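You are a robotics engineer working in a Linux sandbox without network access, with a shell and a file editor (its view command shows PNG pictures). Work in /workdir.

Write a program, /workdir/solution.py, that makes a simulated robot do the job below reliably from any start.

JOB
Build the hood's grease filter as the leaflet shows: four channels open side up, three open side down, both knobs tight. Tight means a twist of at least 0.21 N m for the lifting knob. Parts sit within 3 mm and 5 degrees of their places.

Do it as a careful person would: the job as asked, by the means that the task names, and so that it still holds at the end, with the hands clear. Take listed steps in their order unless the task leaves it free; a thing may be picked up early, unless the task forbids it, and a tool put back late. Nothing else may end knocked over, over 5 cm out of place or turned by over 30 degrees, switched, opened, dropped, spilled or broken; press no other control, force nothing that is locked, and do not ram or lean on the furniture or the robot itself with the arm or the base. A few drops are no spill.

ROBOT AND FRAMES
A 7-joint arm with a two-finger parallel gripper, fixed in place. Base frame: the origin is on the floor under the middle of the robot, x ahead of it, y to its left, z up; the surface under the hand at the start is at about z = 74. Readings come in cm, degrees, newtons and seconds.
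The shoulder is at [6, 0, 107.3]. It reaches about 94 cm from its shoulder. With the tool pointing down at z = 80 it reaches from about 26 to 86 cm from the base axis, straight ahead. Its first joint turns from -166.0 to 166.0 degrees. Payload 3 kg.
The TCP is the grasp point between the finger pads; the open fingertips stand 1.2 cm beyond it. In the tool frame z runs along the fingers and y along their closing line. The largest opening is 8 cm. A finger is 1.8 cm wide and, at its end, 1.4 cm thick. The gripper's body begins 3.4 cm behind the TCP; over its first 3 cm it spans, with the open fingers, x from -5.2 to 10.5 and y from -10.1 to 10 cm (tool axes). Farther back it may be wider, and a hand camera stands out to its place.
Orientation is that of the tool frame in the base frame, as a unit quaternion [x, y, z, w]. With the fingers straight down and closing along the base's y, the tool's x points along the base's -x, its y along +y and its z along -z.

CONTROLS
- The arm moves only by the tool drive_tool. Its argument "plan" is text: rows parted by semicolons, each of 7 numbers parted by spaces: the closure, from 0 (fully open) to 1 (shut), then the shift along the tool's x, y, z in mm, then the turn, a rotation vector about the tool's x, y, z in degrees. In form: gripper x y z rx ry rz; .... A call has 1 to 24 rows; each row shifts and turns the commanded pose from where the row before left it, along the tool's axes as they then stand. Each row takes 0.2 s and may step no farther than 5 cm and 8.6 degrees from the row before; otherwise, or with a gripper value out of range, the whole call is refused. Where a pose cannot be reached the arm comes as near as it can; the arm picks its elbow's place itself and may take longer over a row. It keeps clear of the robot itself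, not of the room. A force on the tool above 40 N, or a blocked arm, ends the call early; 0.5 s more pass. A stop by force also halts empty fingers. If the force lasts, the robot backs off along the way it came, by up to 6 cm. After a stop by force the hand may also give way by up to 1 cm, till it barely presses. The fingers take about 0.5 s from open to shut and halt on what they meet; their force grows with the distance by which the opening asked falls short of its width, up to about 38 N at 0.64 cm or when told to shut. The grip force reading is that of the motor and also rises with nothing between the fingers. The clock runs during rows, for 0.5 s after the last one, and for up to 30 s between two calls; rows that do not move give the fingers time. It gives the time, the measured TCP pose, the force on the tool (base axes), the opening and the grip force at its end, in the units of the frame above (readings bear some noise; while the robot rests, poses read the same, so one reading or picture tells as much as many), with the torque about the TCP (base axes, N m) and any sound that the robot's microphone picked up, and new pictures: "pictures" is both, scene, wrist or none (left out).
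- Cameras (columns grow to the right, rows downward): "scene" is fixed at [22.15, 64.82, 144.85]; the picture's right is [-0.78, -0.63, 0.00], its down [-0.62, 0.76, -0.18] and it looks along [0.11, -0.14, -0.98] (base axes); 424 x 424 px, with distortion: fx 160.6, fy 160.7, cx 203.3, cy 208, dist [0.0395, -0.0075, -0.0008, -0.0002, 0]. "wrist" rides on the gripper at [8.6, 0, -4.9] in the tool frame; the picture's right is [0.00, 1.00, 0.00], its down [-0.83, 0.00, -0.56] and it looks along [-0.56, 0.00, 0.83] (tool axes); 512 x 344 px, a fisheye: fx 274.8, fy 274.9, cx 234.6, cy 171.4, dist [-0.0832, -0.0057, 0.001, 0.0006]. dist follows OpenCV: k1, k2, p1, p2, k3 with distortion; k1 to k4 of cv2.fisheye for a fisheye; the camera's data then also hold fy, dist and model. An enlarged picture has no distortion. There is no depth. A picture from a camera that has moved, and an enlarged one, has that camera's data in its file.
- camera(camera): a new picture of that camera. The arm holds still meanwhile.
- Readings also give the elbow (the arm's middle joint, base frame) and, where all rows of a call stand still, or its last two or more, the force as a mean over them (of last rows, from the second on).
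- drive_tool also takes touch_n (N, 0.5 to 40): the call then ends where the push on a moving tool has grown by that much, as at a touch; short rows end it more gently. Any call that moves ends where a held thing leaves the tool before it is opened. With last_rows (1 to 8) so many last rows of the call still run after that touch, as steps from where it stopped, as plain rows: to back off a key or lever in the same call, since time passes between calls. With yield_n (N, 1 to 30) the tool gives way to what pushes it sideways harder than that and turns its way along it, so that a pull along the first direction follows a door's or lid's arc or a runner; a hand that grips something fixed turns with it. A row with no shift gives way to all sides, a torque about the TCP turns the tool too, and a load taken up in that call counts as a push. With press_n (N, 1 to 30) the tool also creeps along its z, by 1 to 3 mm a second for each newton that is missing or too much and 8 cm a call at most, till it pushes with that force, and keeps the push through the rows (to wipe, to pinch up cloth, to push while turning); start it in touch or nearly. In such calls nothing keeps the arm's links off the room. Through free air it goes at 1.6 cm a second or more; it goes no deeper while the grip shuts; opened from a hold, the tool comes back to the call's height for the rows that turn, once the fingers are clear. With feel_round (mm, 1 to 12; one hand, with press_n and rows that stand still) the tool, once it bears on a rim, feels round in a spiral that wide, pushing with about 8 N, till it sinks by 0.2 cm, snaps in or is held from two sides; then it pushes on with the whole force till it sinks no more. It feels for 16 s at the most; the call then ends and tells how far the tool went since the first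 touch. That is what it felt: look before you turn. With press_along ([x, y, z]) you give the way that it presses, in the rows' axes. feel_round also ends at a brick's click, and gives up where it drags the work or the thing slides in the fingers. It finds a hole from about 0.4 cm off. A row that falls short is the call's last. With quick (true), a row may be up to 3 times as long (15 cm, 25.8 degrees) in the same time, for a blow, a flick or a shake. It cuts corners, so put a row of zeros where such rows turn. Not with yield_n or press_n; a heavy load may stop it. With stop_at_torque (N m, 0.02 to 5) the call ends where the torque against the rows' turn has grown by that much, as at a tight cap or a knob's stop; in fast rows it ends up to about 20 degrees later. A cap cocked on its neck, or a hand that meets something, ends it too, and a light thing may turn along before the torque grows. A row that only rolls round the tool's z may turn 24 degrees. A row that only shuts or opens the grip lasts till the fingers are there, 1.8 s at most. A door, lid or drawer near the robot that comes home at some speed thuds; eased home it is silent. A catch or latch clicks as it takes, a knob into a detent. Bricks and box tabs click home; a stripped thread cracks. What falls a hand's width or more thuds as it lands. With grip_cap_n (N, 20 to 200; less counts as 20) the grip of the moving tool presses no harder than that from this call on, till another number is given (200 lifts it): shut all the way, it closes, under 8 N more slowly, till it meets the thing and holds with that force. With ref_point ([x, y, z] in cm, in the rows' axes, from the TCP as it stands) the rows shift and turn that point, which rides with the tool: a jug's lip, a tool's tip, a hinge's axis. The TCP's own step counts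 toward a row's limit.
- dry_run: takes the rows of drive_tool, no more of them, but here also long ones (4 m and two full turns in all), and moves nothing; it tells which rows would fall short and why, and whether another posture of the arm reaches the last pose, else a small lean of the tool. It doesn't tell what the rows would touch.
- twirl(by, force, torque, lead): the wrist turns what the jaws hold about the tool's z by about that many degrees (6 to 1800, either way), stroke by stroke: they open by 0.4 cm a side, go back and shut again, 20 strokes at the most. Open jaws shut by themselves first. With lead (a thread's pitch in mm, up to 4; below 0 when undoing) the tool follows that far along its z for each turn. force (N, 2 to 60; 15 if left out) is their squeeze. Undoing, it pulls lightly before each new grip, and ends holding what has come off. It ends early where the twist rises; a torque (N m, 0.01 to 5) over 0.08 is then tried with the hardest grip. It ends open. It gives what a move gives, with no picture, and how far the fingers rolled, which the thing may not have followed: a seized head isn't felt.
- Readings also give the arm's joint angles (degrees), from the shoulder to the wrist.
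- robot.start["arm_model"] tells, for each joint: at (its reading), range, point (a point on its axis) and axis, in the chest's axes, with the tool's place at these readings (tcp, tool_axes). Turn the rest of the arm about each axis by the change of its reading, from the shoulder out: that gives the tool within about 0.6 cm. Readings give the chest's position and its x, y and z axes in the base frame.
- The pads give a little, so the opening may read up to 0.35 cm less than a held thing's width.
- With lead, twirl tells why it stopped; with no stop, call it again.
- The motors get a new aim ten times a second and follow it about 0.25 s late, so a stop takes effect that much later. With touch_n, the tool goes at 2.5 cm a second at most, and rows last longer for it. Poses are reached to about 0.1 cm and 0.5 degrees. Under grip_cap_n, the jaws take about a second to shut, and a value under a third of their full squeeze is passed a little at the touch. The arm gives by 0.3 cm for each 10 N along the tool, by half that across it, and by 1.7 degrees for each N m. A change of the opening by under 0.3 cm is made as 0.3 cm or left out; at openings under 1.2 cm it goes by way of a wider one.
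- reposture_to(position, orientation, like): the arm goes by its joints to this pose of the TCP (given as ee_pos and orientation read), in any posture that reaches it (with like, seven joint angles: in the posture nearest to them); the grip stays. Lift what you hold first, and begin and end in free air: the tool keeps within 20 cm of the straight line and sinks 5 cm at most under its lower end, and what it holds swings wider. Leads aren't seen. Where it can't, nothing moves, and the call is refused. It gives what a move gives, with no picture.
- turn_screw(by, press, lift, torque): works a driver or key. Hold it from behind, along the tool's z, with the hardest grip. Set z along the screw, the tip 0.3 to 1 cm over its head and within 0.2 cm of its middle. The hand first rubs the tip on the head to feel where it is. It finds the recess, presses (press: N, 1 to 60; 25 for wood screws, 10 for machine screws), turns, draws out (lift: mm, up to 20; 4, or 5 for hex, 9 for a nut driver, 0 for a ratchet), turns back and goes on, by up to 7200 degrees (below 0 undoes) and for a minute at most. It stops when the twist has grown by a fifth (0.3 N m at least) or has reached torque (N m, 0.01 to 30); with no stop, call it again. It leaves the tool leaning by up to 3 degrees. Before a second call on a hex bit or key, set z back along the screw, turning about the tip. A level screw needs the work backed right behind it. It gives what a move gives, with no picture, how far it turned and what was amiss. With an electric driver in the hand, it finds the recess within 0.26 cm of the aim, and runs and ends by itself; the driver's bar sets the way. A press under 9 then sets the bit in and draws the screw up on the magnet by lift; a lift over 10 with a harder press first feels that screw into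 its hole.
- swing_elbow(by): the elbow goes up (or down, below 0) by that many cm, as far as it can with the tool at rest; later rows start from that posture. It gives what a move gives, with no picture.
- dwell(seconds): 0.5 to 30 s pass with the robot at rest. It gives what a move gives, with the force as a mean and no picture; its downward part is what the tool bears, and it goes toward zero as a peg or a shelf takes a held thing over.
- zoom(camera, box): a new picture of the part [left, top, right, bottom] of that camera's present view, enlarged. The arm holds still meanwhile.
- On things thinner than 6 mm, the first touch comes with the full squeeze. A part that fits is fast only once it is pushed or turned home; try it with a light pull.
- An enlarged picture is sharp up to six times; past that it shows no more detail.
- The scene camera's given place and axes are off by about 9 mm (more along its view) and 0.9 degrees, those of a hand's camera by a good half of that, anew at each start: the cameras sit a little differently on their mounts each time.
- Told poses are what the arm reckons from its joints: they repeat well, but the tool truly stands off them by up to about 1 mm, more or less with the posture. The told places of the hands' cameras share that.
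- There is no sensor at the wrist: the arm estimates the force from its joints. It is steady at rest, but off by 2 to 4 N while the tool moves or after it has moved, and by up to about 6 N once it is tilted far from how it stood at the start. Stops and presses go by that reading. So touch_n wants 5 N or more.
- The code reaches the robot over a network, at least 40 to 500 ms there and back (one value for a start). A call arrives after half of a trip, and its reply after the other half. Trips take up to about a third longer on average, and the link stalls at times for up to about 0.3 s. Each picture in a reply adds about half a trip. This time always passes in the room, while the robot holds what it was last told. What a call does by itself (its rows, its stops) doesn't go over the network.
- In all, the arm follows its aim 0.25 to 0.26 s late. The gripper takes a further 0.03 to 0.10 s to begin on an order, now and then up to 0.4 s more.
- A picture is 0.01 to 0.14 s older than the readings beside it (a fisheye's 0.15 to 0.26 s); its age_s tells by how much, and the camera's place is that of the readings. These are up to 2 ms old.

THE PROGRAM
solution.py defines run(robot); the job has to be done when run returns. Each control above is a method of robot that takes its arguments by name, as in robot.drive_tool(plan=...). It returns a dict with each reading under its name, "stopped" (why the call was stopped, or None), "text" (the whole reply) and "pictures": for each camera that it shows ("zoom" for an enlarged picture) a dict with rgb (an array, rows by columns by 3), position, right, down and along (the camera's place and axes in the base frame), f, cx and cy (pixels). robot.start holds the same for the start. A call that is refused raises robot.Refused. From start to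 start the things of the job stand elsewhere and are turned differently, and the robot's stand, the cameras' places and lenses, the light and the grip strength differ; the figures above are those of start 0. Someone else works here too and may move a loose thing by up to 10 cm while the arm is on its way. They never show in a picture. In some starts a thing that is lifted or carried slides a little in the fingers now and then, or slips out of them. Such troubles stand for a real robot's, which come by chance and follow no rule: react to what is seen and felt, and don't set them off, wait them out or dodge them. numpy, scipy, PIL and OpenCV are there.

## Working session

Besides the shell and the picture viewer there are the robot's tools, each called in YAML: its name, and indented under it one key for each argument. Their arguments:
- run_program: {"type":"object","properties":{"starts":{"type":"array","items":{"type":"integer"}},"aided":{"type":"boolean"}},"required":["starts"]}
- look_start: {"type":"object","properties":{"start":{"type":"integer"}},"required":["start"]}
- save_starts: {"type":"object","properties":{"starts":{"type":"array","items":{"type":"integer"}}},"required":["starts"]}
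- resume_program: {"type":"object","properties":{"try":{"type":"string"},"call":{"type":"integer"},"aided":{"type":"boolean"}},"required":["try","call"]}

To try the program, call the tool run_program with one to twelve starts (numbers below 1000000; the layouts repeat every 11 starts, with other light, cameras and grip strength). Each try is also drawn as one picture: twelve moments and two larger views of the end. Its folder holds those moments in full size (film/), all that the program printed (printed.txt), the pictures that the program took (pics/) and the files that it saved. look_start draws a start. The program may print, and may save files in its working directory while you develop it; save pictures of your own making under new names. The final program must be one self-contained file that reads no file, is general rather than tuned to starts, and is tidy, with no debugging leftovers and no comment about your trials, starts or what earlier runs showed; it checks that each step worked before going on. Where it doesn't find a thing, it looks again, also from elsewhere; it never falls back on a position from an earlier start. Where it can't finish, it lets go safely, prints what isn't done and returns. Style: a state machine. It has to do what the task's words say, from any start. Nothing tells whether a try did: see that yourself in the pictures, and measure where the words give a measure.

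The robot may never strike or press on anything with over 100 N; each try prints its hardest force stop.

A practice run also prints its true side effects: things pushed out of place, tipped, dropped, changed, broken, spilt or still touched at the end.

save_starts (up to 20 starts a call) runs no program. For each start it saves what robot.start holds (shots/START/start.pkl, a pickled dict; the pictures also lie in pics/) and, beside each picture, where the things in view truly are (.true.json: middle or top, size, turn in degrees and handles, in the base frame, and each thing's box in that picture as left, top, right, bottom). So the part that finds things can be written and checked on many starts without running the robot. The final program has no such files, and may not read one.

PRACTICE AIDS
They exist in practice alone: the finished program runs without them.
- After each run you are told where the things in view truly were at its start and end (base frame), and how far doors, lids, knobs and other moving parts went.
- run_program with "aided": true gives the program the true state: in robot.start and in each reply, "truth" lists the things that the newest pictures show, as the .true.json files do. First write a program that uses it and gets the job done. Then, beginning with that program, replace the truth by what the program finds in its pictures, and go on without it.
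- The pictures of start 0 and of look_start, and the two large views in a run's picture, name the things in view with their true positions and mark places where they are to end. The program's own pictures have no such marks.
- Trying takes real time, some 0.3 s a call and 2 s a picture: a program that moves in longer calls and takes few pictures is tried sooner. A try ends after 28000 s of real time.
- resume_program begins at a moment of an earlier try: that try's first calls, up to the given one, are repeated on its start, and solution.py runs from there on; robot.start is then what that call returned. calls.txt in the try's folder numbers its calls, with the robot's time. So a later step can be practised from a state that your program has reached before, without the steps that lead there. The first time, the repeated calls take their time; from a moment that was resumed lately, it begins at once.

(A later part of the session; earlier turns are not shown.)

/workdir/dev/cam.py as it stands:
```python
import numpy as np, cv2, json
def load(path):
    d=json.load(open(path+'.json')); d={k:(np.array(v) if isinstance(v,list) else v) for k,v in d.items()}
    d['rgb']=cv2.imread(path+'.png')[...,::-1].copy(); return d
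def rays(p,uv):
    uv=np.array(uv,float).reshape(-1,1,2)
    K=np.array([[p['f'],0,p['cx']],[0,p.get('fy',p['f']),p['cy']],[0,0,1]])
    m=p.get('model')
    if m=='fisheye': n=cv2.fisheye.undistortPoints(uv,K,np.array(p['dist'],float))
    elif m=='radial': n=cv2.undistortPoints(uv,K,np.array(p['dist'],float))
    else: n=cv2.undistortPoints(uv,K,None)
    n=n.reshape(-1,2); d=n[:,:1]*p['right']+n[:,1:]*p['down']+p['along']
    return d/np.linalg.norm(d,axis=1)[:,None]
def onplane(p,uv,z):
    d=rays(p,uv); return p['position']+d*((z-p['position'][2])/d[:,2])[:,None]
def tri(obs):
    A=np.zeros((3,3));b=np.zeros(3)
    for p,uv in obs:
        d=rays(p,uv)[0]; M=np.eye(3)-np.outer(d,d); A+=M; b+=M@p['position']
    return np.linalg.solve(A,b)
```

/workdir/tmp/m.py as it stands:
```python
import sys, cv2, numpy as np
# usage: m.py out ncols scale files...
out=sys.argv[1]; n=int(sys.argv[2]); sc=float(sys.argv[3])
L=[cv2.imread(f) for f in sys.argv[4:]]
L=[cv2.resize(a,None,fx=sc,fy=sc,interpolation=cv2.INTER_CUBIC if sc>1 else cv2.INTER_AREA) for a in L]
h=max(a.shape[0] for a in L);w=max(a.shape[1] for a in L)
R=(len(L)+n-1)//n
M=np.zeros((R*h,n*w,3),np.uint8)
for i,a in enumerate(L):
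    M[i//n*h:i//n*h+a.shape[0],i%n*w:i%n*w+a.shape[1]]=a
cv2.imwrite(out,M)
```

View /workdir/tmp/a.png

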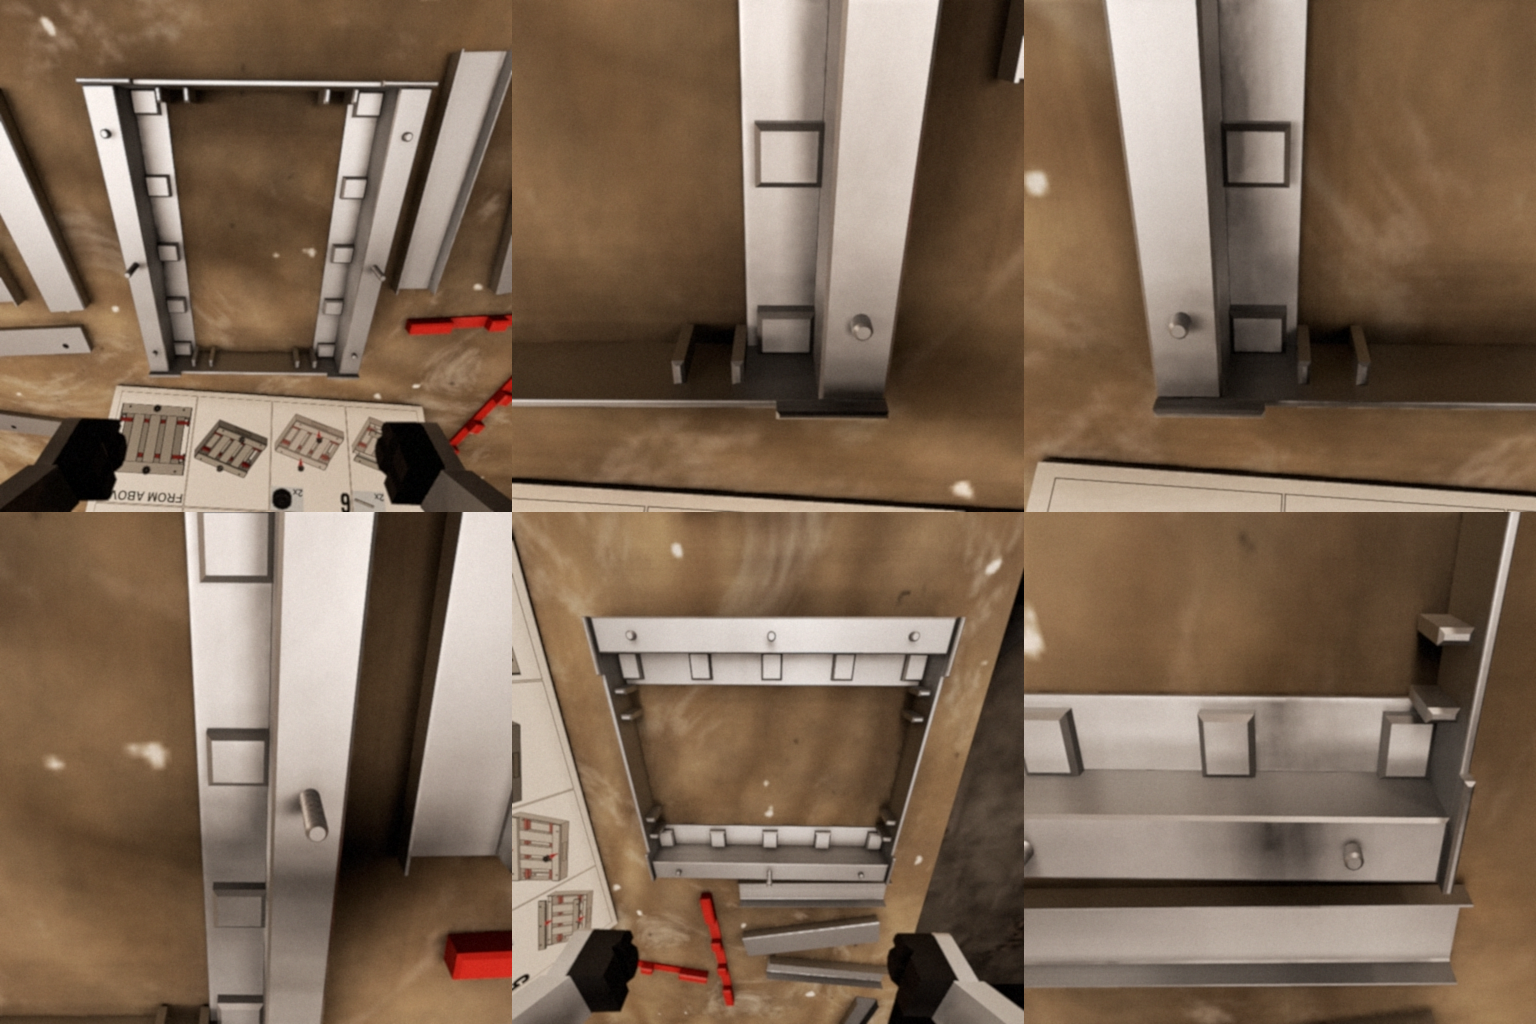

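View /workdir/tmp/b.png

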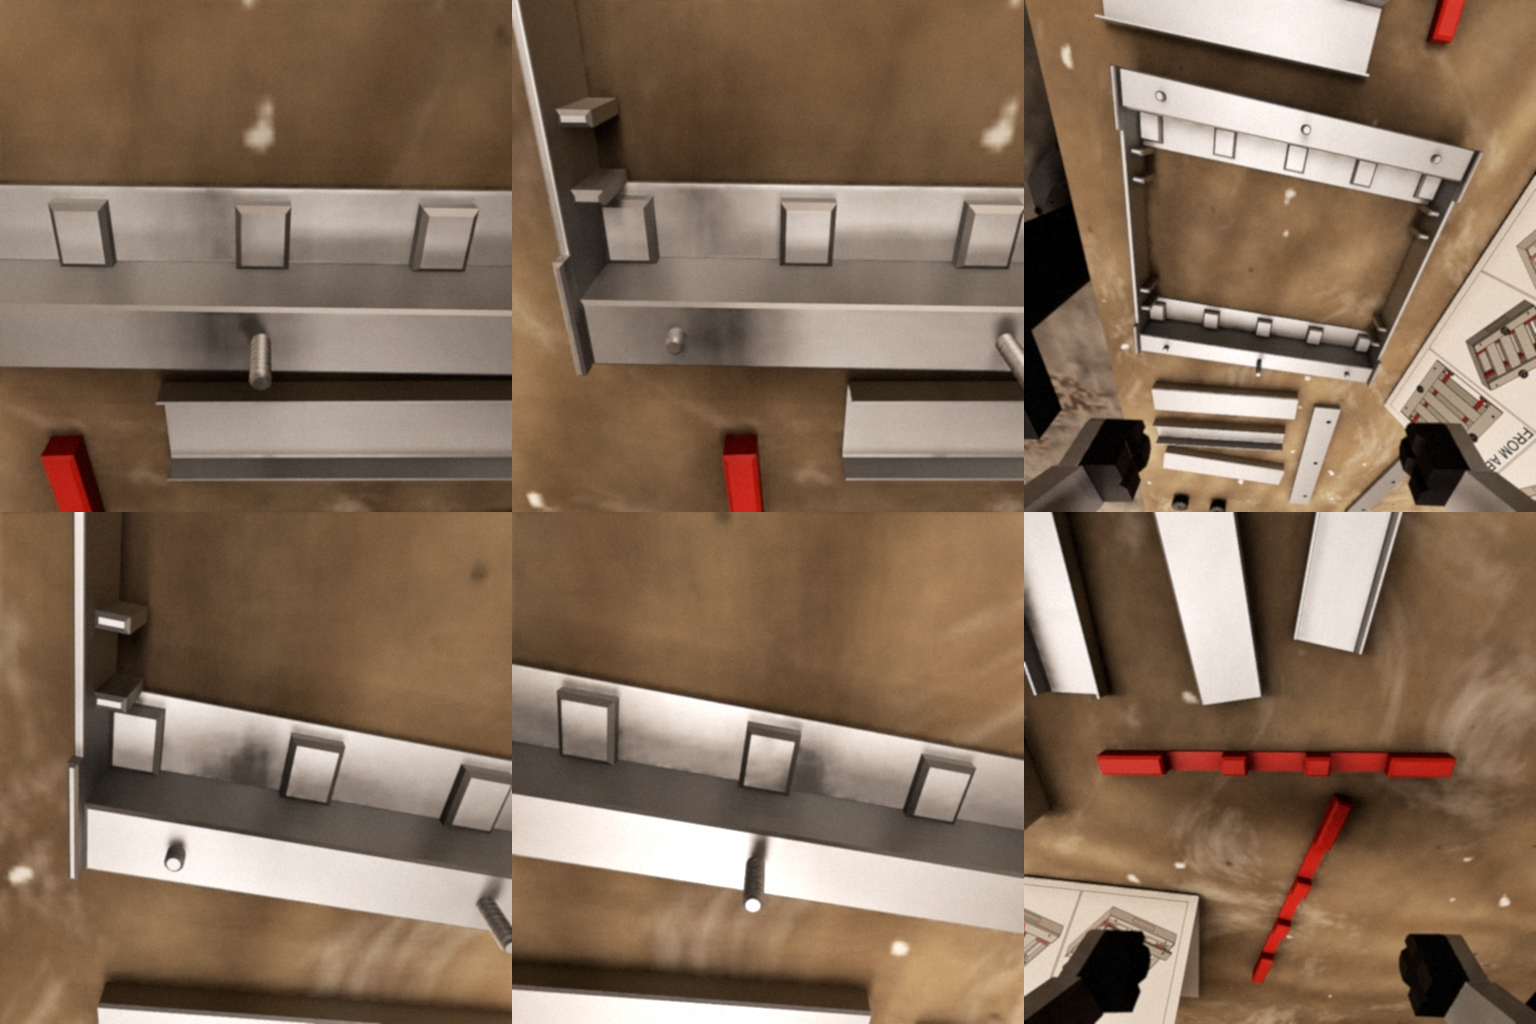

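View /workdir/tmp/c.png

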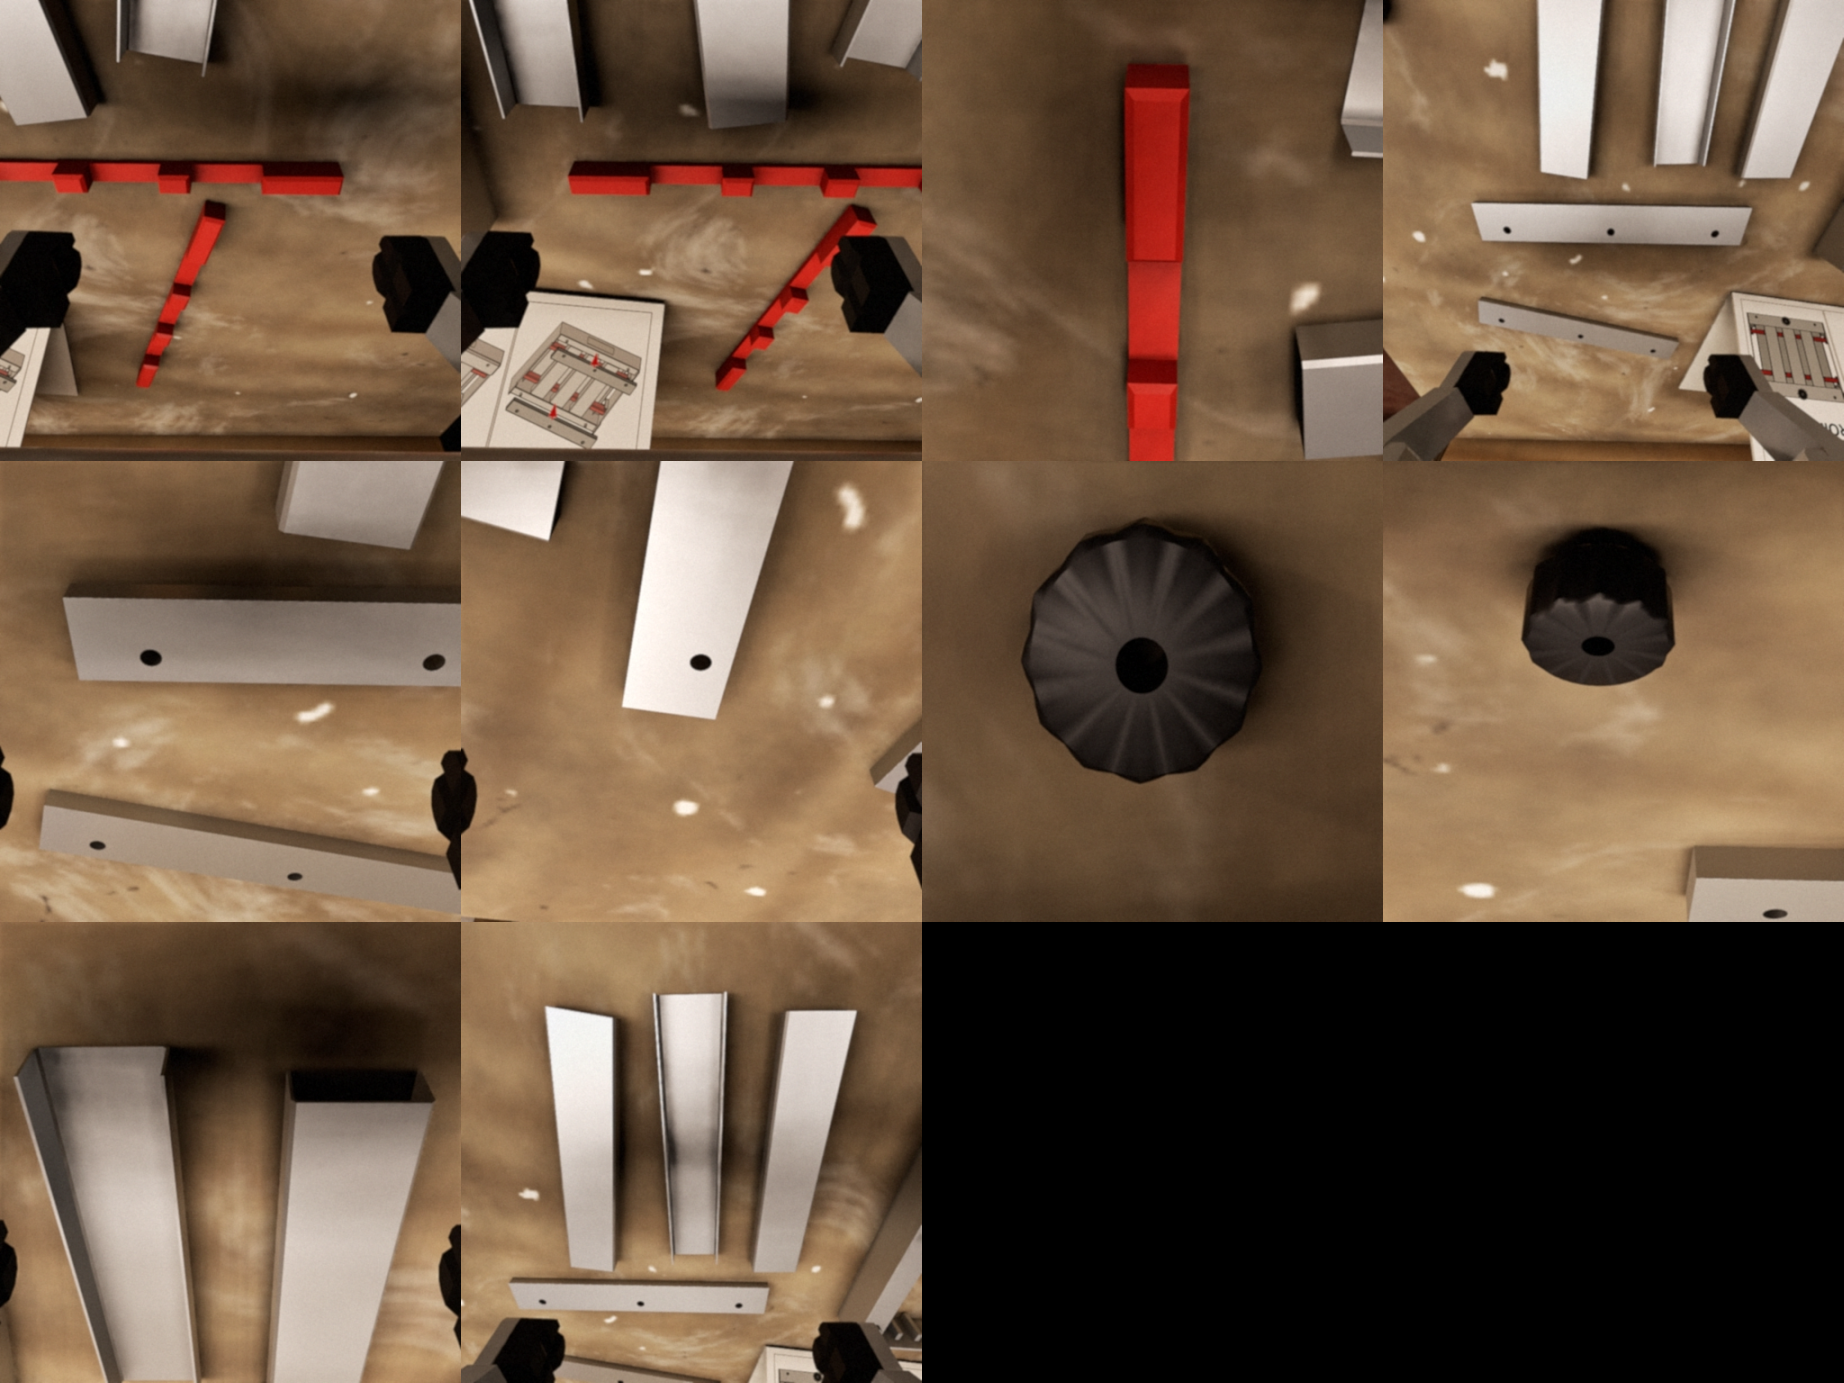

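```bash
cd /workdir; cat > tmp/ba.py <<'E'
import sys; sys.path.insert(0,'dev')
from cam import *
from scipy.optimize import least_squares
from scipy.spatial.transform import Rotation as Rot
import pickle
P=lambda n:load('runs/004_start9/pics/%03d_zoom'%n)
OFF={3:(0,0),7:(512,0),11:(1024,0),16:(0,512),21:(512,512),24:(1024,512),29:(0,0),33:(512,0),41:(1024,0),44:(0,512),49:(512,512)}
obs={
'P1':{3:(355,355),7:(862,331),21:(679,875),33:(675,343),41:(1436,159)},
'P2':{3:(156,353),11:(1177,329),21:(630,636),41:(1347,374)},
'P3':{3:(408,136),21:(862,875),24:(1354,861),41:(1160,96)},
'P4':{3:(105,133),21:(915,636),41:(1166,348),44:(174,863)},
'S1':{16:(318,833),29:(261,382),41:(1306,129),21:(769,883)},
'S2':{21:(771,635),49:(753,905),3:(129,274)},
'wall in ++':{7:(820,396),33:(582,301)},
'wall out ++':{7:(886,397),33:(593,363)},
'wall in --':{44:(87,805),21:(942,653)},
'wall out --':{44:(88,867),21:(954,618),3:(83,86)},
'ear in ++':{7:(777,413),33:(558,262)},
'ear out ++':{7:(887,413),33:(581,374)},
'blk0 top a':{16:(213,742),29:(241,217)},
'blk0 top b':{16:(264,742),29:(241,264)},
'blk0 top c':{16:(213,783),29:(242,217)},
'blk1 top -x,-y':{7:(761,132),29:(100,212),33:(831,210)},
'blk1 top -x,+y':{7:(818,132),29:(107,262),33:(829,259)},
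'blk1 top +x,-y':{7:(760,182),29:(55,212),33:(786,210)},
'blk1 top +x,+y':{7:(816,182),29:(64,262),33:(785,259)},
'blk2 top -x,-y':{7:(764,319),33:(648,209)},
'rib1 top':{7:(679,382),33:(585,117)},
'rib2 top':{7:(738,382),33:(598,194)},
}
del obs['blk0 top a'],obs['blk0 top b'],obs['blk0 top c']
pics={n:P(n) for n in OFF}
def corr(p,x):
    R=np.c_[p['right'],p['down'],p['along']]; q=dict(p)
    R2=R@Rot.from_rotvec(x[3:6]).as_matrix(); q['position']=p['position']+R@x[:3]
    q['right'],q['down'],q['along']=R2.T; return q
def proj(p,X):
    d=X-p['position']; return np.array([p['f']*(d@p['right'])/(d@p['along'])+p['cx'],p['f']*(d@p['down'])/(d@p['along'])+p['cy']])
names=list(obs)
X0=np.array([tri([(pics[n],np.array(uv)-OFF[n]) for n,uv in obs[k].items()]) for k in names])
def res(x):
    r=[]; X=x[6:].reshape(-1,3)
    for i,k in enumerate(names):
        for n,uv in obs[k].items():
            r+=list(proj(corr(pics[n],x),X[i])-(np.array(uv)-OFF[n]))
    r+=list(x[:3]/0.5)+[(X[4,2]+X[5,2]-161)/0.02]
    return np.array(r)
s=least_squares(res,np.r_[np.zeros(6),X0.ravel()],loss='soft_l1')
print(s.x[:3],np.degrees(s.x[3:6]),np.std(s.fun)); X=s.x[6:].reshape(-1,3)
c=X[:4].mean(0); e=(X[0]+X[1]-X[2]-X[3]); a=np.arctan2(e[1],e[0]); print(c,np.degrees(a))
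R=Rot.from_euler('z',a).as_matrix()
for k,x in zip(names,X): print(k,np.round(R.T@(x-[c[0],c[1],74]),2))
pickle.dump((s.x[:6],c,a),open('tmp/cal9.pkl','wb'))
E
python3 tmp/ba.py
```

```text
[-0.1949053   0.71129903 -0.36144792] [-0.99111598  0.03968399  0.49317853] 2.641359208782139
[49.35203131 20.65134907 78.74452681] -4.825493221499989
P1 [10.   10.81  4.57]
P2 [ 10.07 -10.81   4.81]
P3 [-10.07  10.8    4.55]
P4 [-10.   -10.8    5.04]
S1 [-0.06 10.82  6.33]
S2 [ -0.06 -10.83   6.67]
wall in ++ [12.8   9.77  3.85]
wall out ++ [12.92 12.04  3.69]
wall in -- [-12.68  -9.76   4.36]
wall out -- [-12.66 -11.83   4.33]
ear in ++ [12.99  8.3   4.57]
ear out ++ [13.07 11.96  4.47]
blk1 top -x,-y [5.19 7.83 1.01]
blk1 top -x,+y [5.18 9.49 1.04]
blk1 top +x,-y [6.61 7.81 1.08]
blk1 top +x,+y [6.64 9.53 0.92]
blk2 top -x,-y [11.11  7.83  1.16]
rib1 top [12.03  4.94  3.2 ]
rib2 top [12.1   6.94  2.93]
```

```bash
cd /workdir; cat >> tmp/ba.py <<'E'
for i,k in enumerate(names):
    print(k,{n:np.round(proj(corr(pics[n],s.x),X[i])-(np.array(uv)-OFF[n]),1).tolist() for n,uv in obs[k].items()})
E
python3 tmp/ba.py | tail -19; cat runs/004_start9/pics/04[01]*.json; cat runs/004_start9/pics/02[01]*.json; cat runs/004_start9/pics/00[23]*.json
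```

```text
P1 {3: [-0.9, 0.0], 7: [-0.4, -0.5], 21: [0.1, -3.3], 33: [-0.1, 1.0], 41: [1.3, -0.0]}
P2 {3: [-1.6, 3.0], 11: [1.4, -1.4], 21: [-0.8, -1.8], 41: [1.8, 1.0]}
P3 {3: [-1.3, 0.3], 21: [-0.8, -2.8], 24: [1.7, 1.1], 41: [2.6, 0.1]}
P4 {3: [-0.8, 1.5], 21: [1.6, -0.3], 41: [0.4, 2.6], 44: [-0.0, -1.3]}
S1 {16: [8.9, 1.5], 29: [2.7, -3.4], 41: [2.6, 0.6], 21: [1.5, -0.3]}
S2 {21: [3.2, -0.1], 49: [0.3, -0.3], 3: [-1.4, 1.4]}
wall in ++ {7: [-0.1, -0.1], 33: [-0.1, 0.1]}
wall out ++ {7: [-0.5, -0.9], 33: [-0.6, 0.7]}
wall in -- {44: [0.4, -0.2], 21: [3.6, -0.1]}
wall out -- {44: [-0.0, -0.5], 21: [0.8, -0.1], 3: [-0.5, 1.0]}
ear in ++ {7: [-0.2, -0.2], 33: [-0.1, 0.2]}
ear out ++ {7: [-0.2, -0.3], 33: [-0.2, 0.2]}
blk1 top -x,-y {7: [0.2, 0.0], 29: [-0.1, -0.7], 33: [0.2, 0.5]}
blk1 top -x,+y {7: [-1.3, -0.2], 29: [0.7, -0.1], 33: [-1.0, 2.0]}
blk1 top +x,-y {7: [1.0, 0.8], 29: [-0.1, -1.0], 33: [1.2, 0.1]}
blk1 top +x,+y {7: [-0.6, 0.7], 29: [1.6, -0.5], 33: [-0.2, 1.5]}
blk2 top -x,-y {7: [-1.2, -3.1], 33: [-1.3, 1.2]}
rib1 top {7: [-1.5, -15.2], 33: [-1.1, 1.0]}
rib2 top {7: [-1.3, -17.5], 33: [-1.1, 1.1]}
{"position": [48.14, 32.3, 104.79], "right": [0.994, 0.1092, 0.0015], "down": [0.0896, -0.8229, 0.5612], "along": [0.0625, -0.5577, -0.8277], "f": 274.8, "cx": 234.6, "cy": 171.4, "fy": 274.9, "dist": [-0.0832, -0.0057, 0.001, 0.0006], "model": "fisheye", "age_s": 0.229}{"position": [48.14, 32.3, 104.79], "right": [0.994, 0.1092, 0.0014], "down": [0.0897, -0.8229, 0.5612], "along": [0.0624, -0.5577, -0.8277], "f": 315.0, "cx": 254.8, "cy": 338.7, "age_s": 0.229}{"position": [48.58, 9.1, 104.83], "right": [-0.9973, 0.0736, -0.0069], "down": [0.0572, 0.8266, 0.5599], "along": [0.047, 0.5579, -0.8286], "f": 274.8, "cx": 234.6, "cy": 171.4, "fy": 274.9, "dist": [-0.0832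, -0.0057, 0.001, 0.0006], "model": "fisheye", "age_s": 0.222}{"position": [48.58, 9.09, 104.83], "right": [-0.9973, 0.0736, -0.0068], "down": [0.0572, 0.8266, 0.5599], "along": [0.0469, 0.5579, -0.8286], "f": 315.0, "cx": 254.8, "cy": 337.0, "age_s": 0.221}{"position": [37.86, 21.49, 104.81], "right": [0.0682, 0.9977, -0.0007], "down": [0.8263, -0.0561, 0.5605], "along": [0.5592, -0.0388, -0.8281], "f": 274.8, "cx": 234.6, "cy": 171.4, "fy": 274.9, "dist": [-0.0832, -0.0057, 0.001, 0.0006], "model": "fisheye", "age_s": 0.237}{"position": [37.87, 21.49, 104.81], "right": [0.0682, 0.9977, -0.0007], "down": [0.8263, -0.0561, 0.5604], "along": [0.5592, -0.0388, -0.8282], "f": 315.0, "cx": 254.8, "cy": 337.9, "age_s": 0.236}
```

```bash
cd /workdir; cat > dev/geo.py <<'E'
import sys; sys.path.insert(0,'/workdir/dev')
from cam import *
from scipy.optimize import least_squares
from scipy.spatial.transform import Rotation as Rot
from scipy.ndimage import map_coordinates, gaussian_filter
def corr(p,x):
    R=np.c_[p['right'],p['down'],p['along']]; q=dict(p)
    R2=R@Rot.from_rotvec(x[3:6]).as_matrix(); q['position']=p['position']+R@x[:3]
    q['right'],q['down'],q['along']=R2.T; return q
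def proj(p,X):
    d=(X-p['position'])@np.c_[p['right'],p['down'],p['along']]
    if p.get('model')=='fisheye':
        r=np.hypot(d[...,0],d[...,1])+1e-12; t=np.arctan2(r,d[...,2]); k=p['dist']
        s=t*(1+k[0]*t**2+k[1]*t**4+k[2]*t**6+k[3]*t**8)/r
        return np.stack([p['f']*d[...,0]*s+p['cx'],p['fy']*d[...,1]*s+p['cy']],-1)
    z=np.maximum(d[...,2],1e-3)
    return np.stack([p['f']*d[...,0]/z+p['cx'],p['f']*d[...,1]/z+p['cy']],-1)
def hidden(c,X,boxes,eps=0.03):
    d=c-X; L=np.linalg.norm(d,axis=1); d=d/L[:,None]; d[np.abs(d)<1e-9]=1e-9
    h=np.zeros(len(X),bool)
    for b in boxes:
        lo=np.minimum(b[0],b[1])+0.01; hi=np.maximum(b[0],b[1])-0.01
        t0=(lo-X)/d; t1=(hi-X)/d
        a=np.minimum(t0,t1).max(1); e=np.maximum(t0,t1).min(1)
        h|=(e>np.maximum(a,eps))&(a<L)
    return h
def rect(x0,x1,y0,y1,z): 
    c=[(x0,y0,z),(x1,y0,z),(x1,y1,z),(x0,y1,z)]; return [(c[i],c[(i+1)%4]) for i in range(4)]
def circ(x,y,z,r,n=12):
    a=np.linspace(0,2*np.pi,n+1); c=[(x+r*np.cos(t),y+r*np.sin(t),z) for t in a]; return [(c[i],c[i+1]) for i in range(n)]
def samples(E,counts):
    E=np.array(E,float); idx=np.repeat(np.arange(len(E)),counts)
    t=np.concatenate([(np.arange(n)+.5)/n for n in counts])
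    return E[idx,0]+(E[idx,1]-E[idx,0])*t[:,None],(E[idx,1]-E[idx,0]),idx
def world(X,pose):
    return X@Rot.from_rotvec(pose[3:]).as_matrix().T+pose[:3]
def overlay(p,E,B,pose,sc=3,color=(0,255,0),img=None):
    if img is None: img=cv2.resize(p['rgb'],None,fx=sc,fy=sc,interpolation=cv2.INTER_CUBIC)
    L=np.linalg.norm(np.diff(np.array(E,float),axis=1)[:,0],axis=1)
    X,T,_=samples(E,np.ceil(L/0.12).astype(int))
    R=Rot.from_rotvec(pose[3:]).as_matrix(); c=R.T@(p['position']-pose[:3])
    X=X[~hidden(c,X,B)]; uv=(proj(p,world(X,pose))+.5)*sc-.5
    for u,v in uv:
        if 0<=u<img.shape[1] and 0<=v<img.shape[0]: cv2.circle(img,(int(round(u)),int(round(v))),1,color,-1)
    return img
def match(p,img,X,T,pose,rng):
    W=world(X,pose); uv=proj(p,W); t=proj(p,world(X+T*1e-3,pose))-uv; t/=np.linalg.norm(t,axis=1)[:,None]+1e-12
    n=np.c_[-t[:,1],t[:,0]]; s=np.arange(-rng,rng+.01,.25)
    pts=uv[:,None]+n[:,None]*s[None,:,None]
    f=lambda o:sum(map_coordinates(img,[(pts+o+k*t[:,None])[...,1],(pts+o+k*t[:,None])[...,0]],order=1) for k in(-1.5,0,1.5))/3
    g=np.abs(f(n[:,None]*.5)-f(-n[:,None]*.5))
    i=(g*np.exp(-.5*(s/rng)**2)).argmax(1); a=np.arange(len(i))
    H,Wd=img.shape
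    ok=(i>0)&(i<len(s)-1)&(g[a,i]>3)&(uv[:,0]>rng+2)&(uv[:,0]<Wd-rng-3)&(uv[:,1]>rng+2)&(uv[:,1]<H-rng-3)
    return ok,uv+n*s[i][:,None],n
def fit(model,par,free,pics,pose,cal,fitcal=True,perview=0,rngs=(8,6,4,3,2,2),chan=lambda a:a[...,2],posefree=(0,1,5)):
    par=dict(par); pose=np.array(pose,float); cal=np.array(cal,float); imgs=[gaussian_filter(chan(p['rgb'].astype(float)),.7) for p in pics]
    pv=np.zeros((len(pics),6)); posefree=list(posefree)
    for rng in rngs:
        E,B=model(par); L=np.linalg.norm(np.diff(np.array(E,float),axis=1)[:,0],axis=1); counts=np.ceil(L/0.35).astype(int)
        X,T,_=samples(E,counts); M=[]
        for p,im,v in zip(pics,imgs,pv):
            q=corr(p,cal+v); R=Rot.from_rotvec(pose[3:]).as_matrix(); c=R.T@(q['position']-pose[:3])
            ok,uv,n=match(q,im,X,T,pose,rng); ok&=~hidden(c,X,B); ok&=((world(X,pose)-q['position'])@q['along']>1); M.append((ok,uv[ok],n[ok]))
        def un(x):
            pa=dict(par); pa.update(zip(free,x[:len(free)])); k=len(free); po=pose.copy(); po[posefree]=x[k:k+len(posefree)]; k+=len(posefree)
            ca=cal
            if fitcal: ca=x[k:k+6]; k+=6
            return pa,po,ca,(x[k:].reshape(-1,6) if perview else pv)
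        def res(x):
            pa,po,ca,v=un(x); W=world(samples(model(pa)[0],counts)[0],po)
            r=[((proj(corr(p,ca+vv),W[ok])-uv)*n).sum(1) for p,(ok,uv,n),vv in zip(pics,M,v)]
            r.append((v/np.array([.02]*3+[.0005]*3)).ravel()*perview); r.append(np.array([(pa[k]-par[k])*2 for k in free]))
            return np.concatenate(r)
        x0=np.r_[[par[k] for k in free],pose[posefree],cal if fitcal else [],pv.ravel() if perview else []]
        s=least_squares(res,x0,loss='cauchy',f_scale=max(.6,rng/4),x_scale='jac',max_nfev=12)
        par,pose,cal,pv=un(s.x); print(rng,len(s.fun),'mad %.2f'%np.median(np.abs(s.fun)))
    print({k:round(float(v),3) for k,v in par.items()}); print('pose',pose[:3].round(3),np.degrees(pose[3:]).round(3)); print('cal',cal[:3].round(3),np.degrees(cal[3:]).round(3))
    if perview: print(np.c_[pv[:,:3],np.degrees(pv[:,3:])].round(3))
    return par,pose,cal,pv
E
cat > tmp/fitframe.py <<'E'
import sys; sys.path.insert(0,'dev')
from geo import *
import pickle
def frame(p):
    E=[];B=[]
    for s in(1,-1):
        E+=[((-12.5,s*p['wi'],p['h']),(12.5,s*p['wi'],p['h'])),((-12.5,s*p['wo'],p['h']),(12.5,s*p['wo'],p['h'])),((-11.5,s*p['li'],p['lh']),(11.5,s*p['li'],p['lh']))]
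        B+=[np.array([(-12.8,s*p['wi'],0),(12.8,s*p['wo'],p['h'])]),np.array([(-12.8,s*p['li'],0),(12.8,s*p['wi'],p['lh'])])]
        E+=[((s*p['so'],-8,p['sh']),(s*p['so'],8,p['sh'])),((s*p['si'],-8,p['sh']),(s*p['si'],8,p['sh']))]
        B+=[np.array([(s*p['si'],-p['wo'],0),(s*p['so'],p['wo'],p['sh'])])]
        for k in(-2,-1,0,1,2):
            E+=rect(k*p['pitch']-p['bw'],k*p['pitch']+p['bw'],s*p['b0'],s*p['b1'],p['bh'])
        for x in(-p['px'],p['px']): E+=circ(x,s*p['py'],p['ph'],p['pr'])
        E+=circ(0,s*p['py'],6.5,p['sr'])
        for t in(1,-1):
            B+=[np.array([(t*p['si'],s*8.3,0),(t*p['so'],s*p['wo'],4.7)])]
    return E,B
if __name__=='__main__':
    par=dict(wi=9.7,wo=11.9,h=4.0,li=7.3,lh=.3,so=13.1,si=12.8,sh=4,pitch=5.9,bw=.72,b0=7.82,b1=9.5,bh=1.1,px=10,py=10.8,ph=4.75,pr=.2,sr=.25)
    ids=[3,7,11,16,21,24,29,33,41,44,49]
    pics=[load('runs/004_start9/pics/%03d_zoom'%n) for n in ids]
    cal,c,a=pickle.load(open('tmp/cal9.pkl','rb'))
    par,pose,cal,pv=fit(frame,par,[],pics,[c[0],c[1],74,0,0,a],cal,rngs=(14,10,8))
    par,pose,cal,pv=fit(frame,par,[k for k in par],pics,pose,cal,rngs=(10,8,6,4,3),perview=1)
    pickle.dump((par,pose,cal,pv),open('tmp/frame9.pkl','wb'))
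    for n,p,v in zip(ids,pics,pv): cv2.imwrite('tmp/ov%03d.png'%n,overlay(corr(p,cal+v),*frame(par),pose,sc=2)[...,::-1])
E
time python3 tmp/fitframe.py; python3 tmp/m.py tmp/a.png 2 1 tmp/ov007.png tmp/ov033.png tmp/ov044.png tmp/ov021.png
```

```text
14 4248 mad 1.53
10 4268 mad 1.26
8 4283 mad 1.18
{'wi': 9.7, 'wo': 11.9, 'h': 4.0, 'li': 7.3, 'lh': 0.3, 'so': 13.1, 'si': 12.8, 'sh': 4.0, 'pitch': 5.9, 'bw': 0.72, 'b0': 7.82, 'b1': 9.5, 'bh': 1.1, 'px': 10.0, 'py': 10.8, 'ph': 4.75, 'pr': 0.2, 'sr': 0.25}
pose [49.302 20.625 74.   ] [ 0.     0.    -3.829]
cal [ 0.13   0.795 -0.127] [-0.619 -0.085 -0.782]
10 4284 mad 0.50
8 4409 mad 0.34
6 4280 mad 0.26
4 4261 mad 0.23
3 4298 mad 0.23
{'wi': 9.788, 'wo': 11.78, 'h': 4.077, 'li': 7.189, 'lh': 0.305, 'so': 12.775, 'si': 12.775, 'sh': 4.041, 'pitch': 5.966, 'bw': 0.704, 'b0': 7.769, 'b1': 9.49, 'bh': 1.111, 'px': 9.883, 'py': 10.771, 'ph': 4.125, 'pr': 0.224, 'sr': 0.204}
pose [49.359 20.664 74.   ] [ 0.    0.   -3.88]
cal [ 0.082  0.651 -0.066] [-0.705 -0.053 -0.69 ]
[[ 0.003 -0.008 -0.006 -0.304  0.006 -0.002]
 [-0.007 -0.005 -0.001  0.004  0.     0.005]
 [-0.007 -0.001 -0.035  0.005  0.004 -0.017]
 [ 0.065  0.146 -0.124 -0.002  0.007 -0.003]
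 [ 0.004  0.048  0.003  0.001 -0.081 -0.004]
 [-0.02  -0.005  0.039 -0.318 -0.011 -0.197]
 [ 0.002  0.029 -0.008 -0.    -0.122 -0.182]
 [-0.003  0.174  0.004 -0.014 -0.009 -0.15 ]
 [-0.001  0.086 -0.003  0.001  0.207  0.166]
 [ 0.026  0.021  0.012 -0.003  0.001  0.012]
 [ 0.037 -0.012  0.066  0.01   0.007  0.013]]
real	0m11.190s
user	0m17.154s
sys	0m0.233s
```

View /workdir/tmp/a.png

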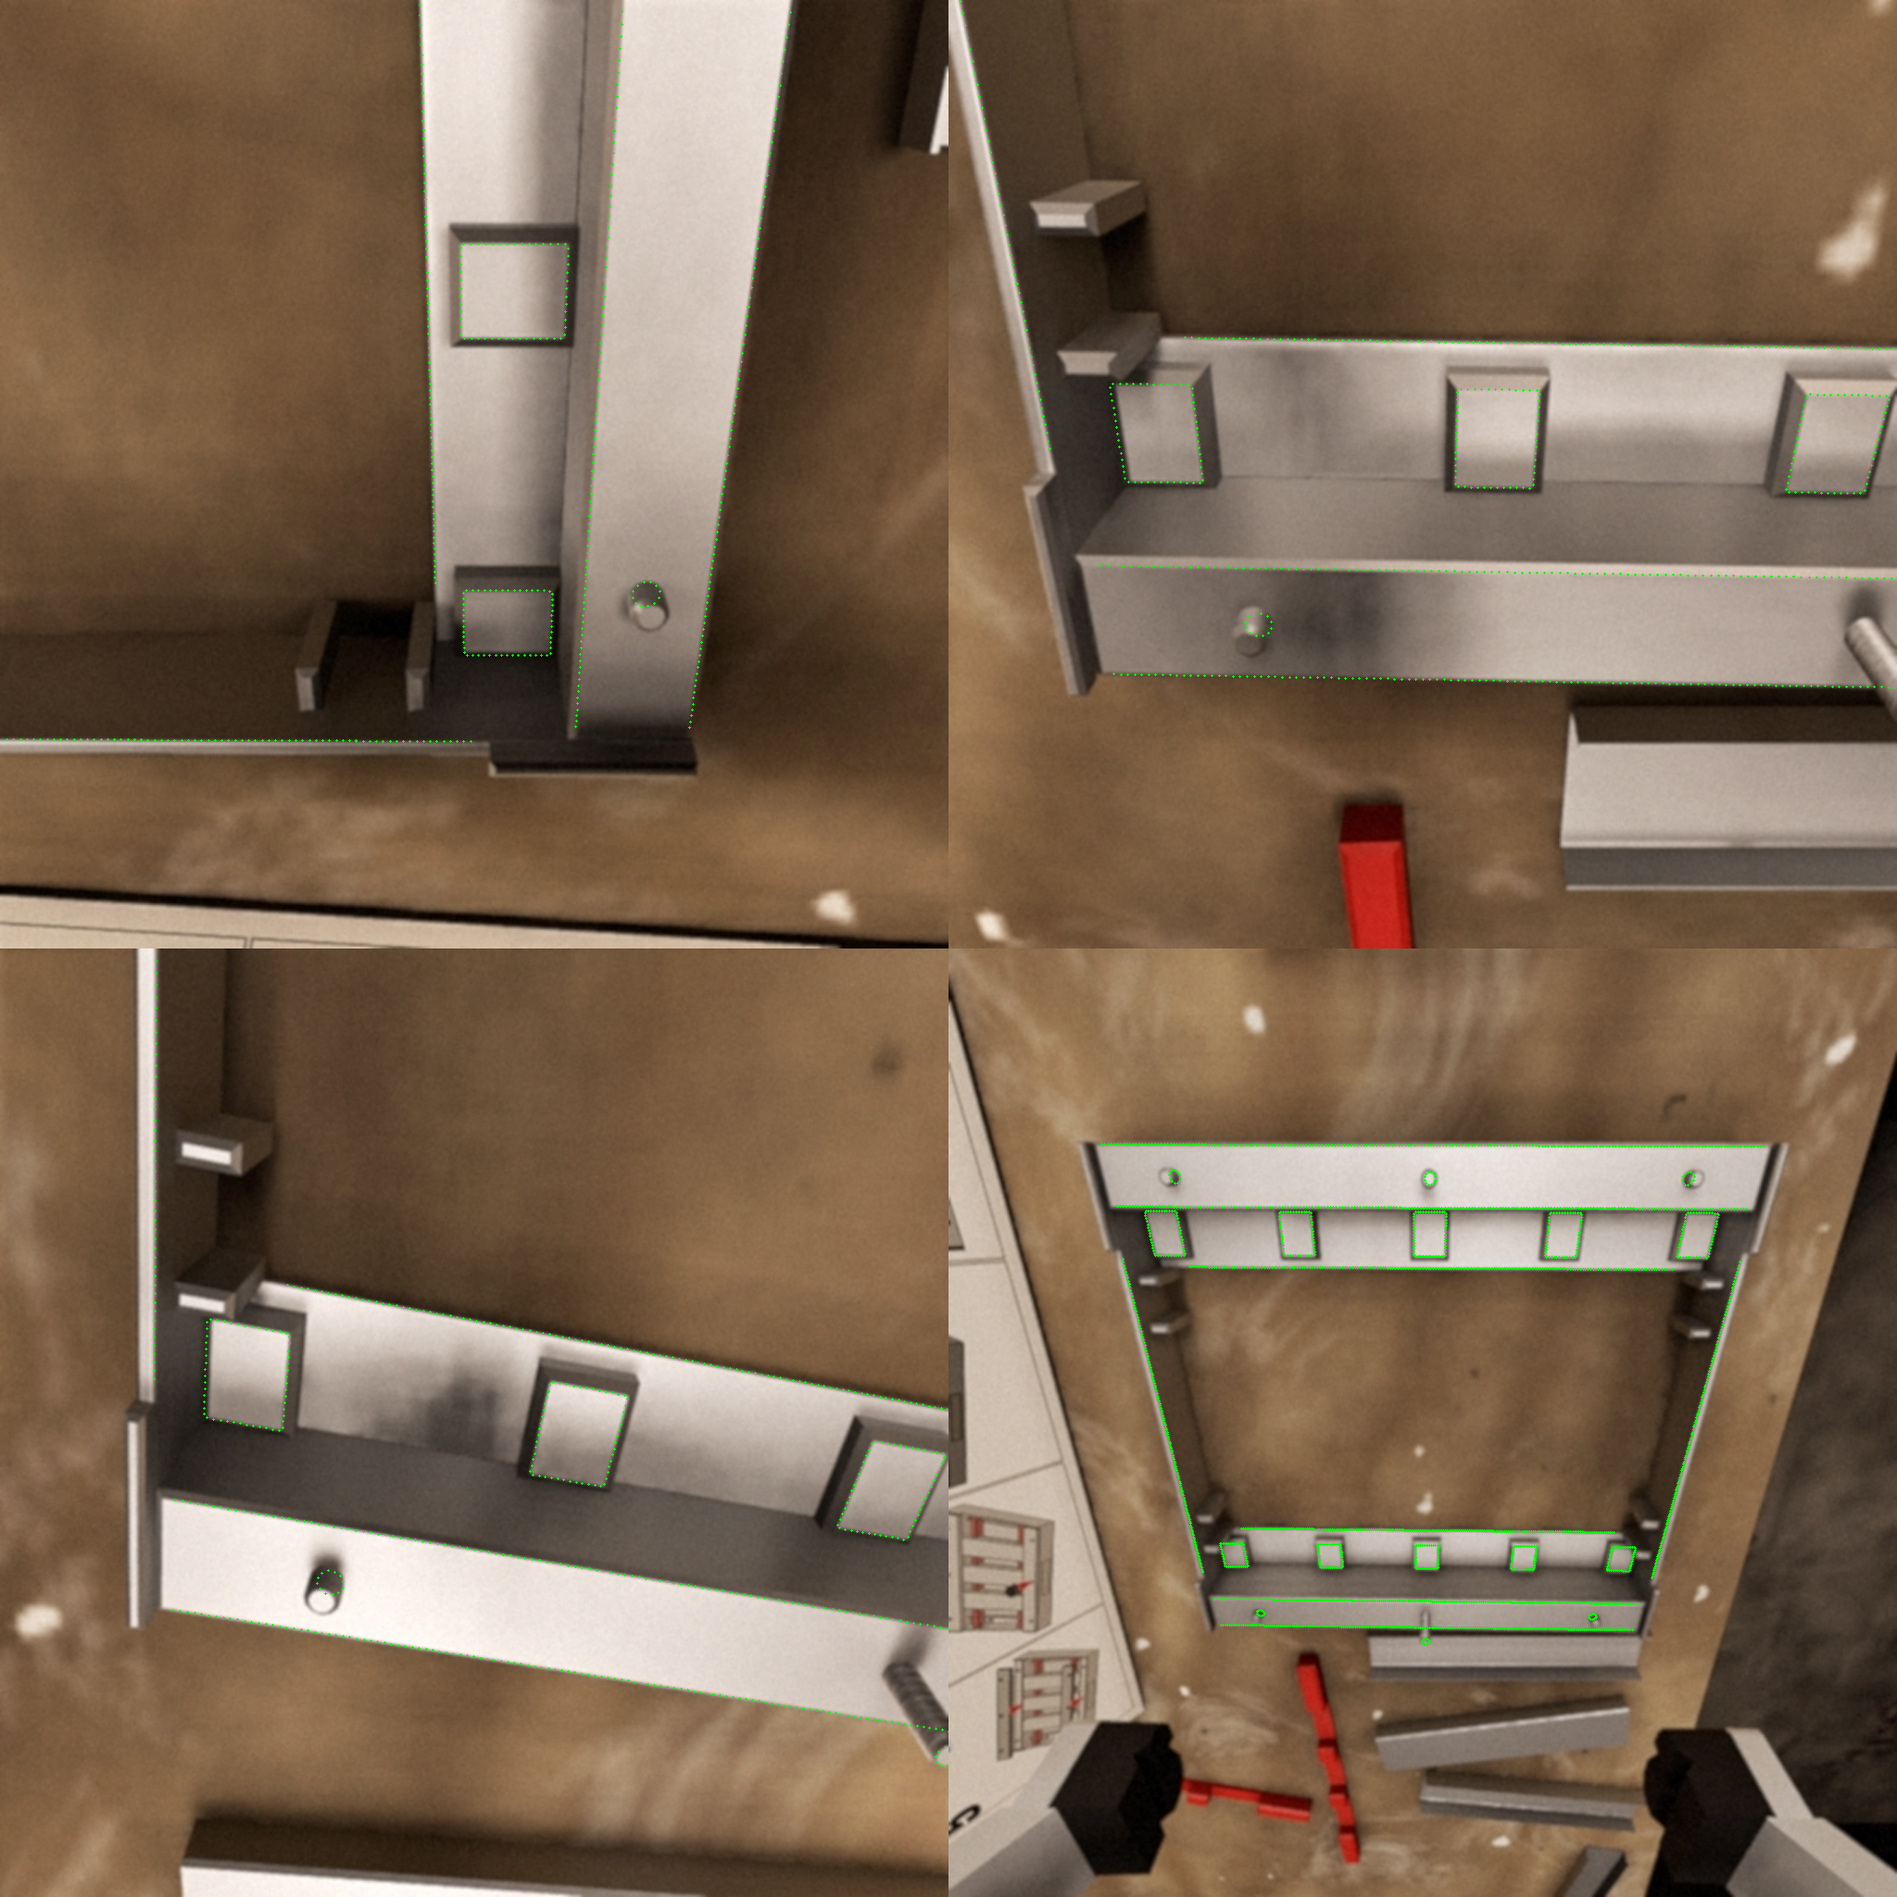

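```bash
cd /workdir; cat > tmp/fit2.py <<'E'
import sys; sys.path.insert(0,'dev'); sys.path.insert(0,'tmp')
from geo import *
import pickle
def frame(p):
    E=[];B=[]
    for s in(1,-1):
        E+=[((-12.5,s*p['wi'],p['h']),(12.5,s*p['wi'],p['h'])),((-12.5,s*p['wo'],p['h']),(12.5,s*p['wo'],p['h'])),((-11.5,s*p['li'],p['lh']),(11.5,s*p['li'],p['lh']))]
        B+=[np.array([(-12.8,s*p['wi'],0),(12.8,s*p['wo'],p['h'])]),np.array([(-12.8,s*p['li'],0),(12.8,s*p['wi'],p['lh'])])]
        E+=[((s*p['si'],-8,p['h']),(s*p['si'],8,p['h']))]
        B+=[np.array([(s*p['si'],-p['wo'],0),(s*13.1,p['wo'],p['h'])])]
        for k in(-1,0,1):
            E+=rect(k*6-p['bw'],k*6+p['bw'],s*p['b0'],s*p['b1'],p['bh'])
        for t in(1,-1):
            B+=[np.array([(t*p['si'],s*8.3,0),(t*13.1,s*p['wo'],4.7)])]
    return E,B
par=dict(wi=9.83,wo=11.85,h=4.1,li=7.2,lh=.3,si=12.85,bw=.7,b0=7.8,b1=9.53,bh=1.1)
ids=[3,7,11,16,21,24,29,33,41,44,49]
pics=[load('runs/004_start9/pics/%03d_zoom'%n) for n in ids]
ids2=[2,5,10,15,20,23,28,32,40,43,48,37]
pics+=[load('runs/004_start9/pics/%03d_wrist'%n) for n in ids2]
_,pose,cal,pv=pickle.load(open('tmp/frame9.pkl','rb'))
par,pose,cal,pv=fit(frame,par,[k for k in par],pics,pose,cal,rngs=(8,6,4,3,2,2),perview=0.15)
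pickle.dump((par,pose,cal,pv,pics),open('tmp/frame9b.pkl','wb'))
E
time python3 tmp/fit2.py
```

```text
8 8069 mad 0.47
6 8221 mad 0.28
4 8459 mad 0.24
3 8323 mad 0.24
2 8298 mad 0.23
2 8303 mad 0.24
{'wi': 9.81, 'wo': 11.892, 'h': 3.879, 'li': 7.216, 'lh': 0.132, 'si': 12.844, 'bw': 0.709, 'b0': 7.808, 'b1': 9.544, 'bh': 0.903}
pose [49.405 20.596 74.   ] [ 0.     0.    -4.254]
cal [ 0.124  0.802 -0.096] [-0.619 -0.477 -0.516]
[[ 1.000e-02 -2.330e-01  3.000e-02 -4.880e-01  1.690e-01  7.700e-02]
 [-5.500e-01 -9.000e-03 -3.180e-01  3.700e-02  1.374e+00  8.630e-01]
 [-3.200e-02  5.760e-01  2.340e-01  2.275e+00 -9.300e-02 -1.010e-01]
 [ 5.040e-01 -4.600e-02  8.100e-02 -1.640e-01 -9.490e-01 -6.800e-01]
 [ 2.550e-01 -1.210e-01 -2.700e-02  7.500e-02 -2.750e-01 -7.800e-02]
 [-2.800e-02  7.420e-01  6.130e-01  2.699e+00 -4.200e-02 -9.000e-02]
 [-2.600e-02  7.280e-01  4.580e-01  2.956e+00 -1.350e-01 -9.300e-02]
 [-3.300e-02  7.390e-01  4.080e-01  2.608e+00 -7.300e-02 -1.260e-01]
 [ 3.300e-02 -5.000e-03  3.800e-02  2.500e-02  4.780e-01  3.400e-01]
 [ 2.520e-01 -4.750e-01 -1.230e-01 -1.141e+00 -6.400e-01 -1.190e-01]
 [ 6.100e-02 -5.760e-01 -9.000e-02 -1.526e+00  9.400e-02  3.700e-02]
 [-2.000e-03 -2.440e-01 -2.000e-02 -5.440e-01  3.050e-01  8.100e-02]
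 [-1.090e-01 -3.000e-03 -2.030e-01  5.900e-02  4.180e-01  2.000e-02]
 [ 1.800e-02  1.500e-01 -4.470e-01  2.500e-02 -3.700e-02  1.900e-02]
 [-7.400e-02 -2.800e-02 -5.900e-02 -1.920e-01  6.010e-01  2.250e-01]
 [ 1.470e-01  9.000e-02 -8.600e-02  2.860e-01 -2.200e-02  3.300e-02]
 [ 3.700e-02  8.980e-01  1.700e-01  2.144e+00 -8.000e-03 -8.800e-02]
 [ 1.200e-02  7.820e-01  8.200e-02  2.710e+00 -1.060e-01 -7.500e-02]
 [-2.300e-02  6.670e-01  3.150e-01  2.363e+00 -3.000e-03 -4.300e-02]
 [-0.000e+00  3.530e-01  2.900e-02  5.230e-01  6.480e-01  4.030e-01]
 [-1.500e-02  2.600e-02 -1.680e-01 -1.450e-01  1.310e-01  1.340e-01]
 [ 1.400e-02  7.100e-02 -4.550e-01 -5.350e-01  2.240e-01  7.200e-02]
 [-1.000e-02 -1.820e-01  2.900e-02 -4.360e-01  2.580e-01  1.190e-01]]
real	0m25.896s
user	0m38.091s
sys	0m0.344s
```

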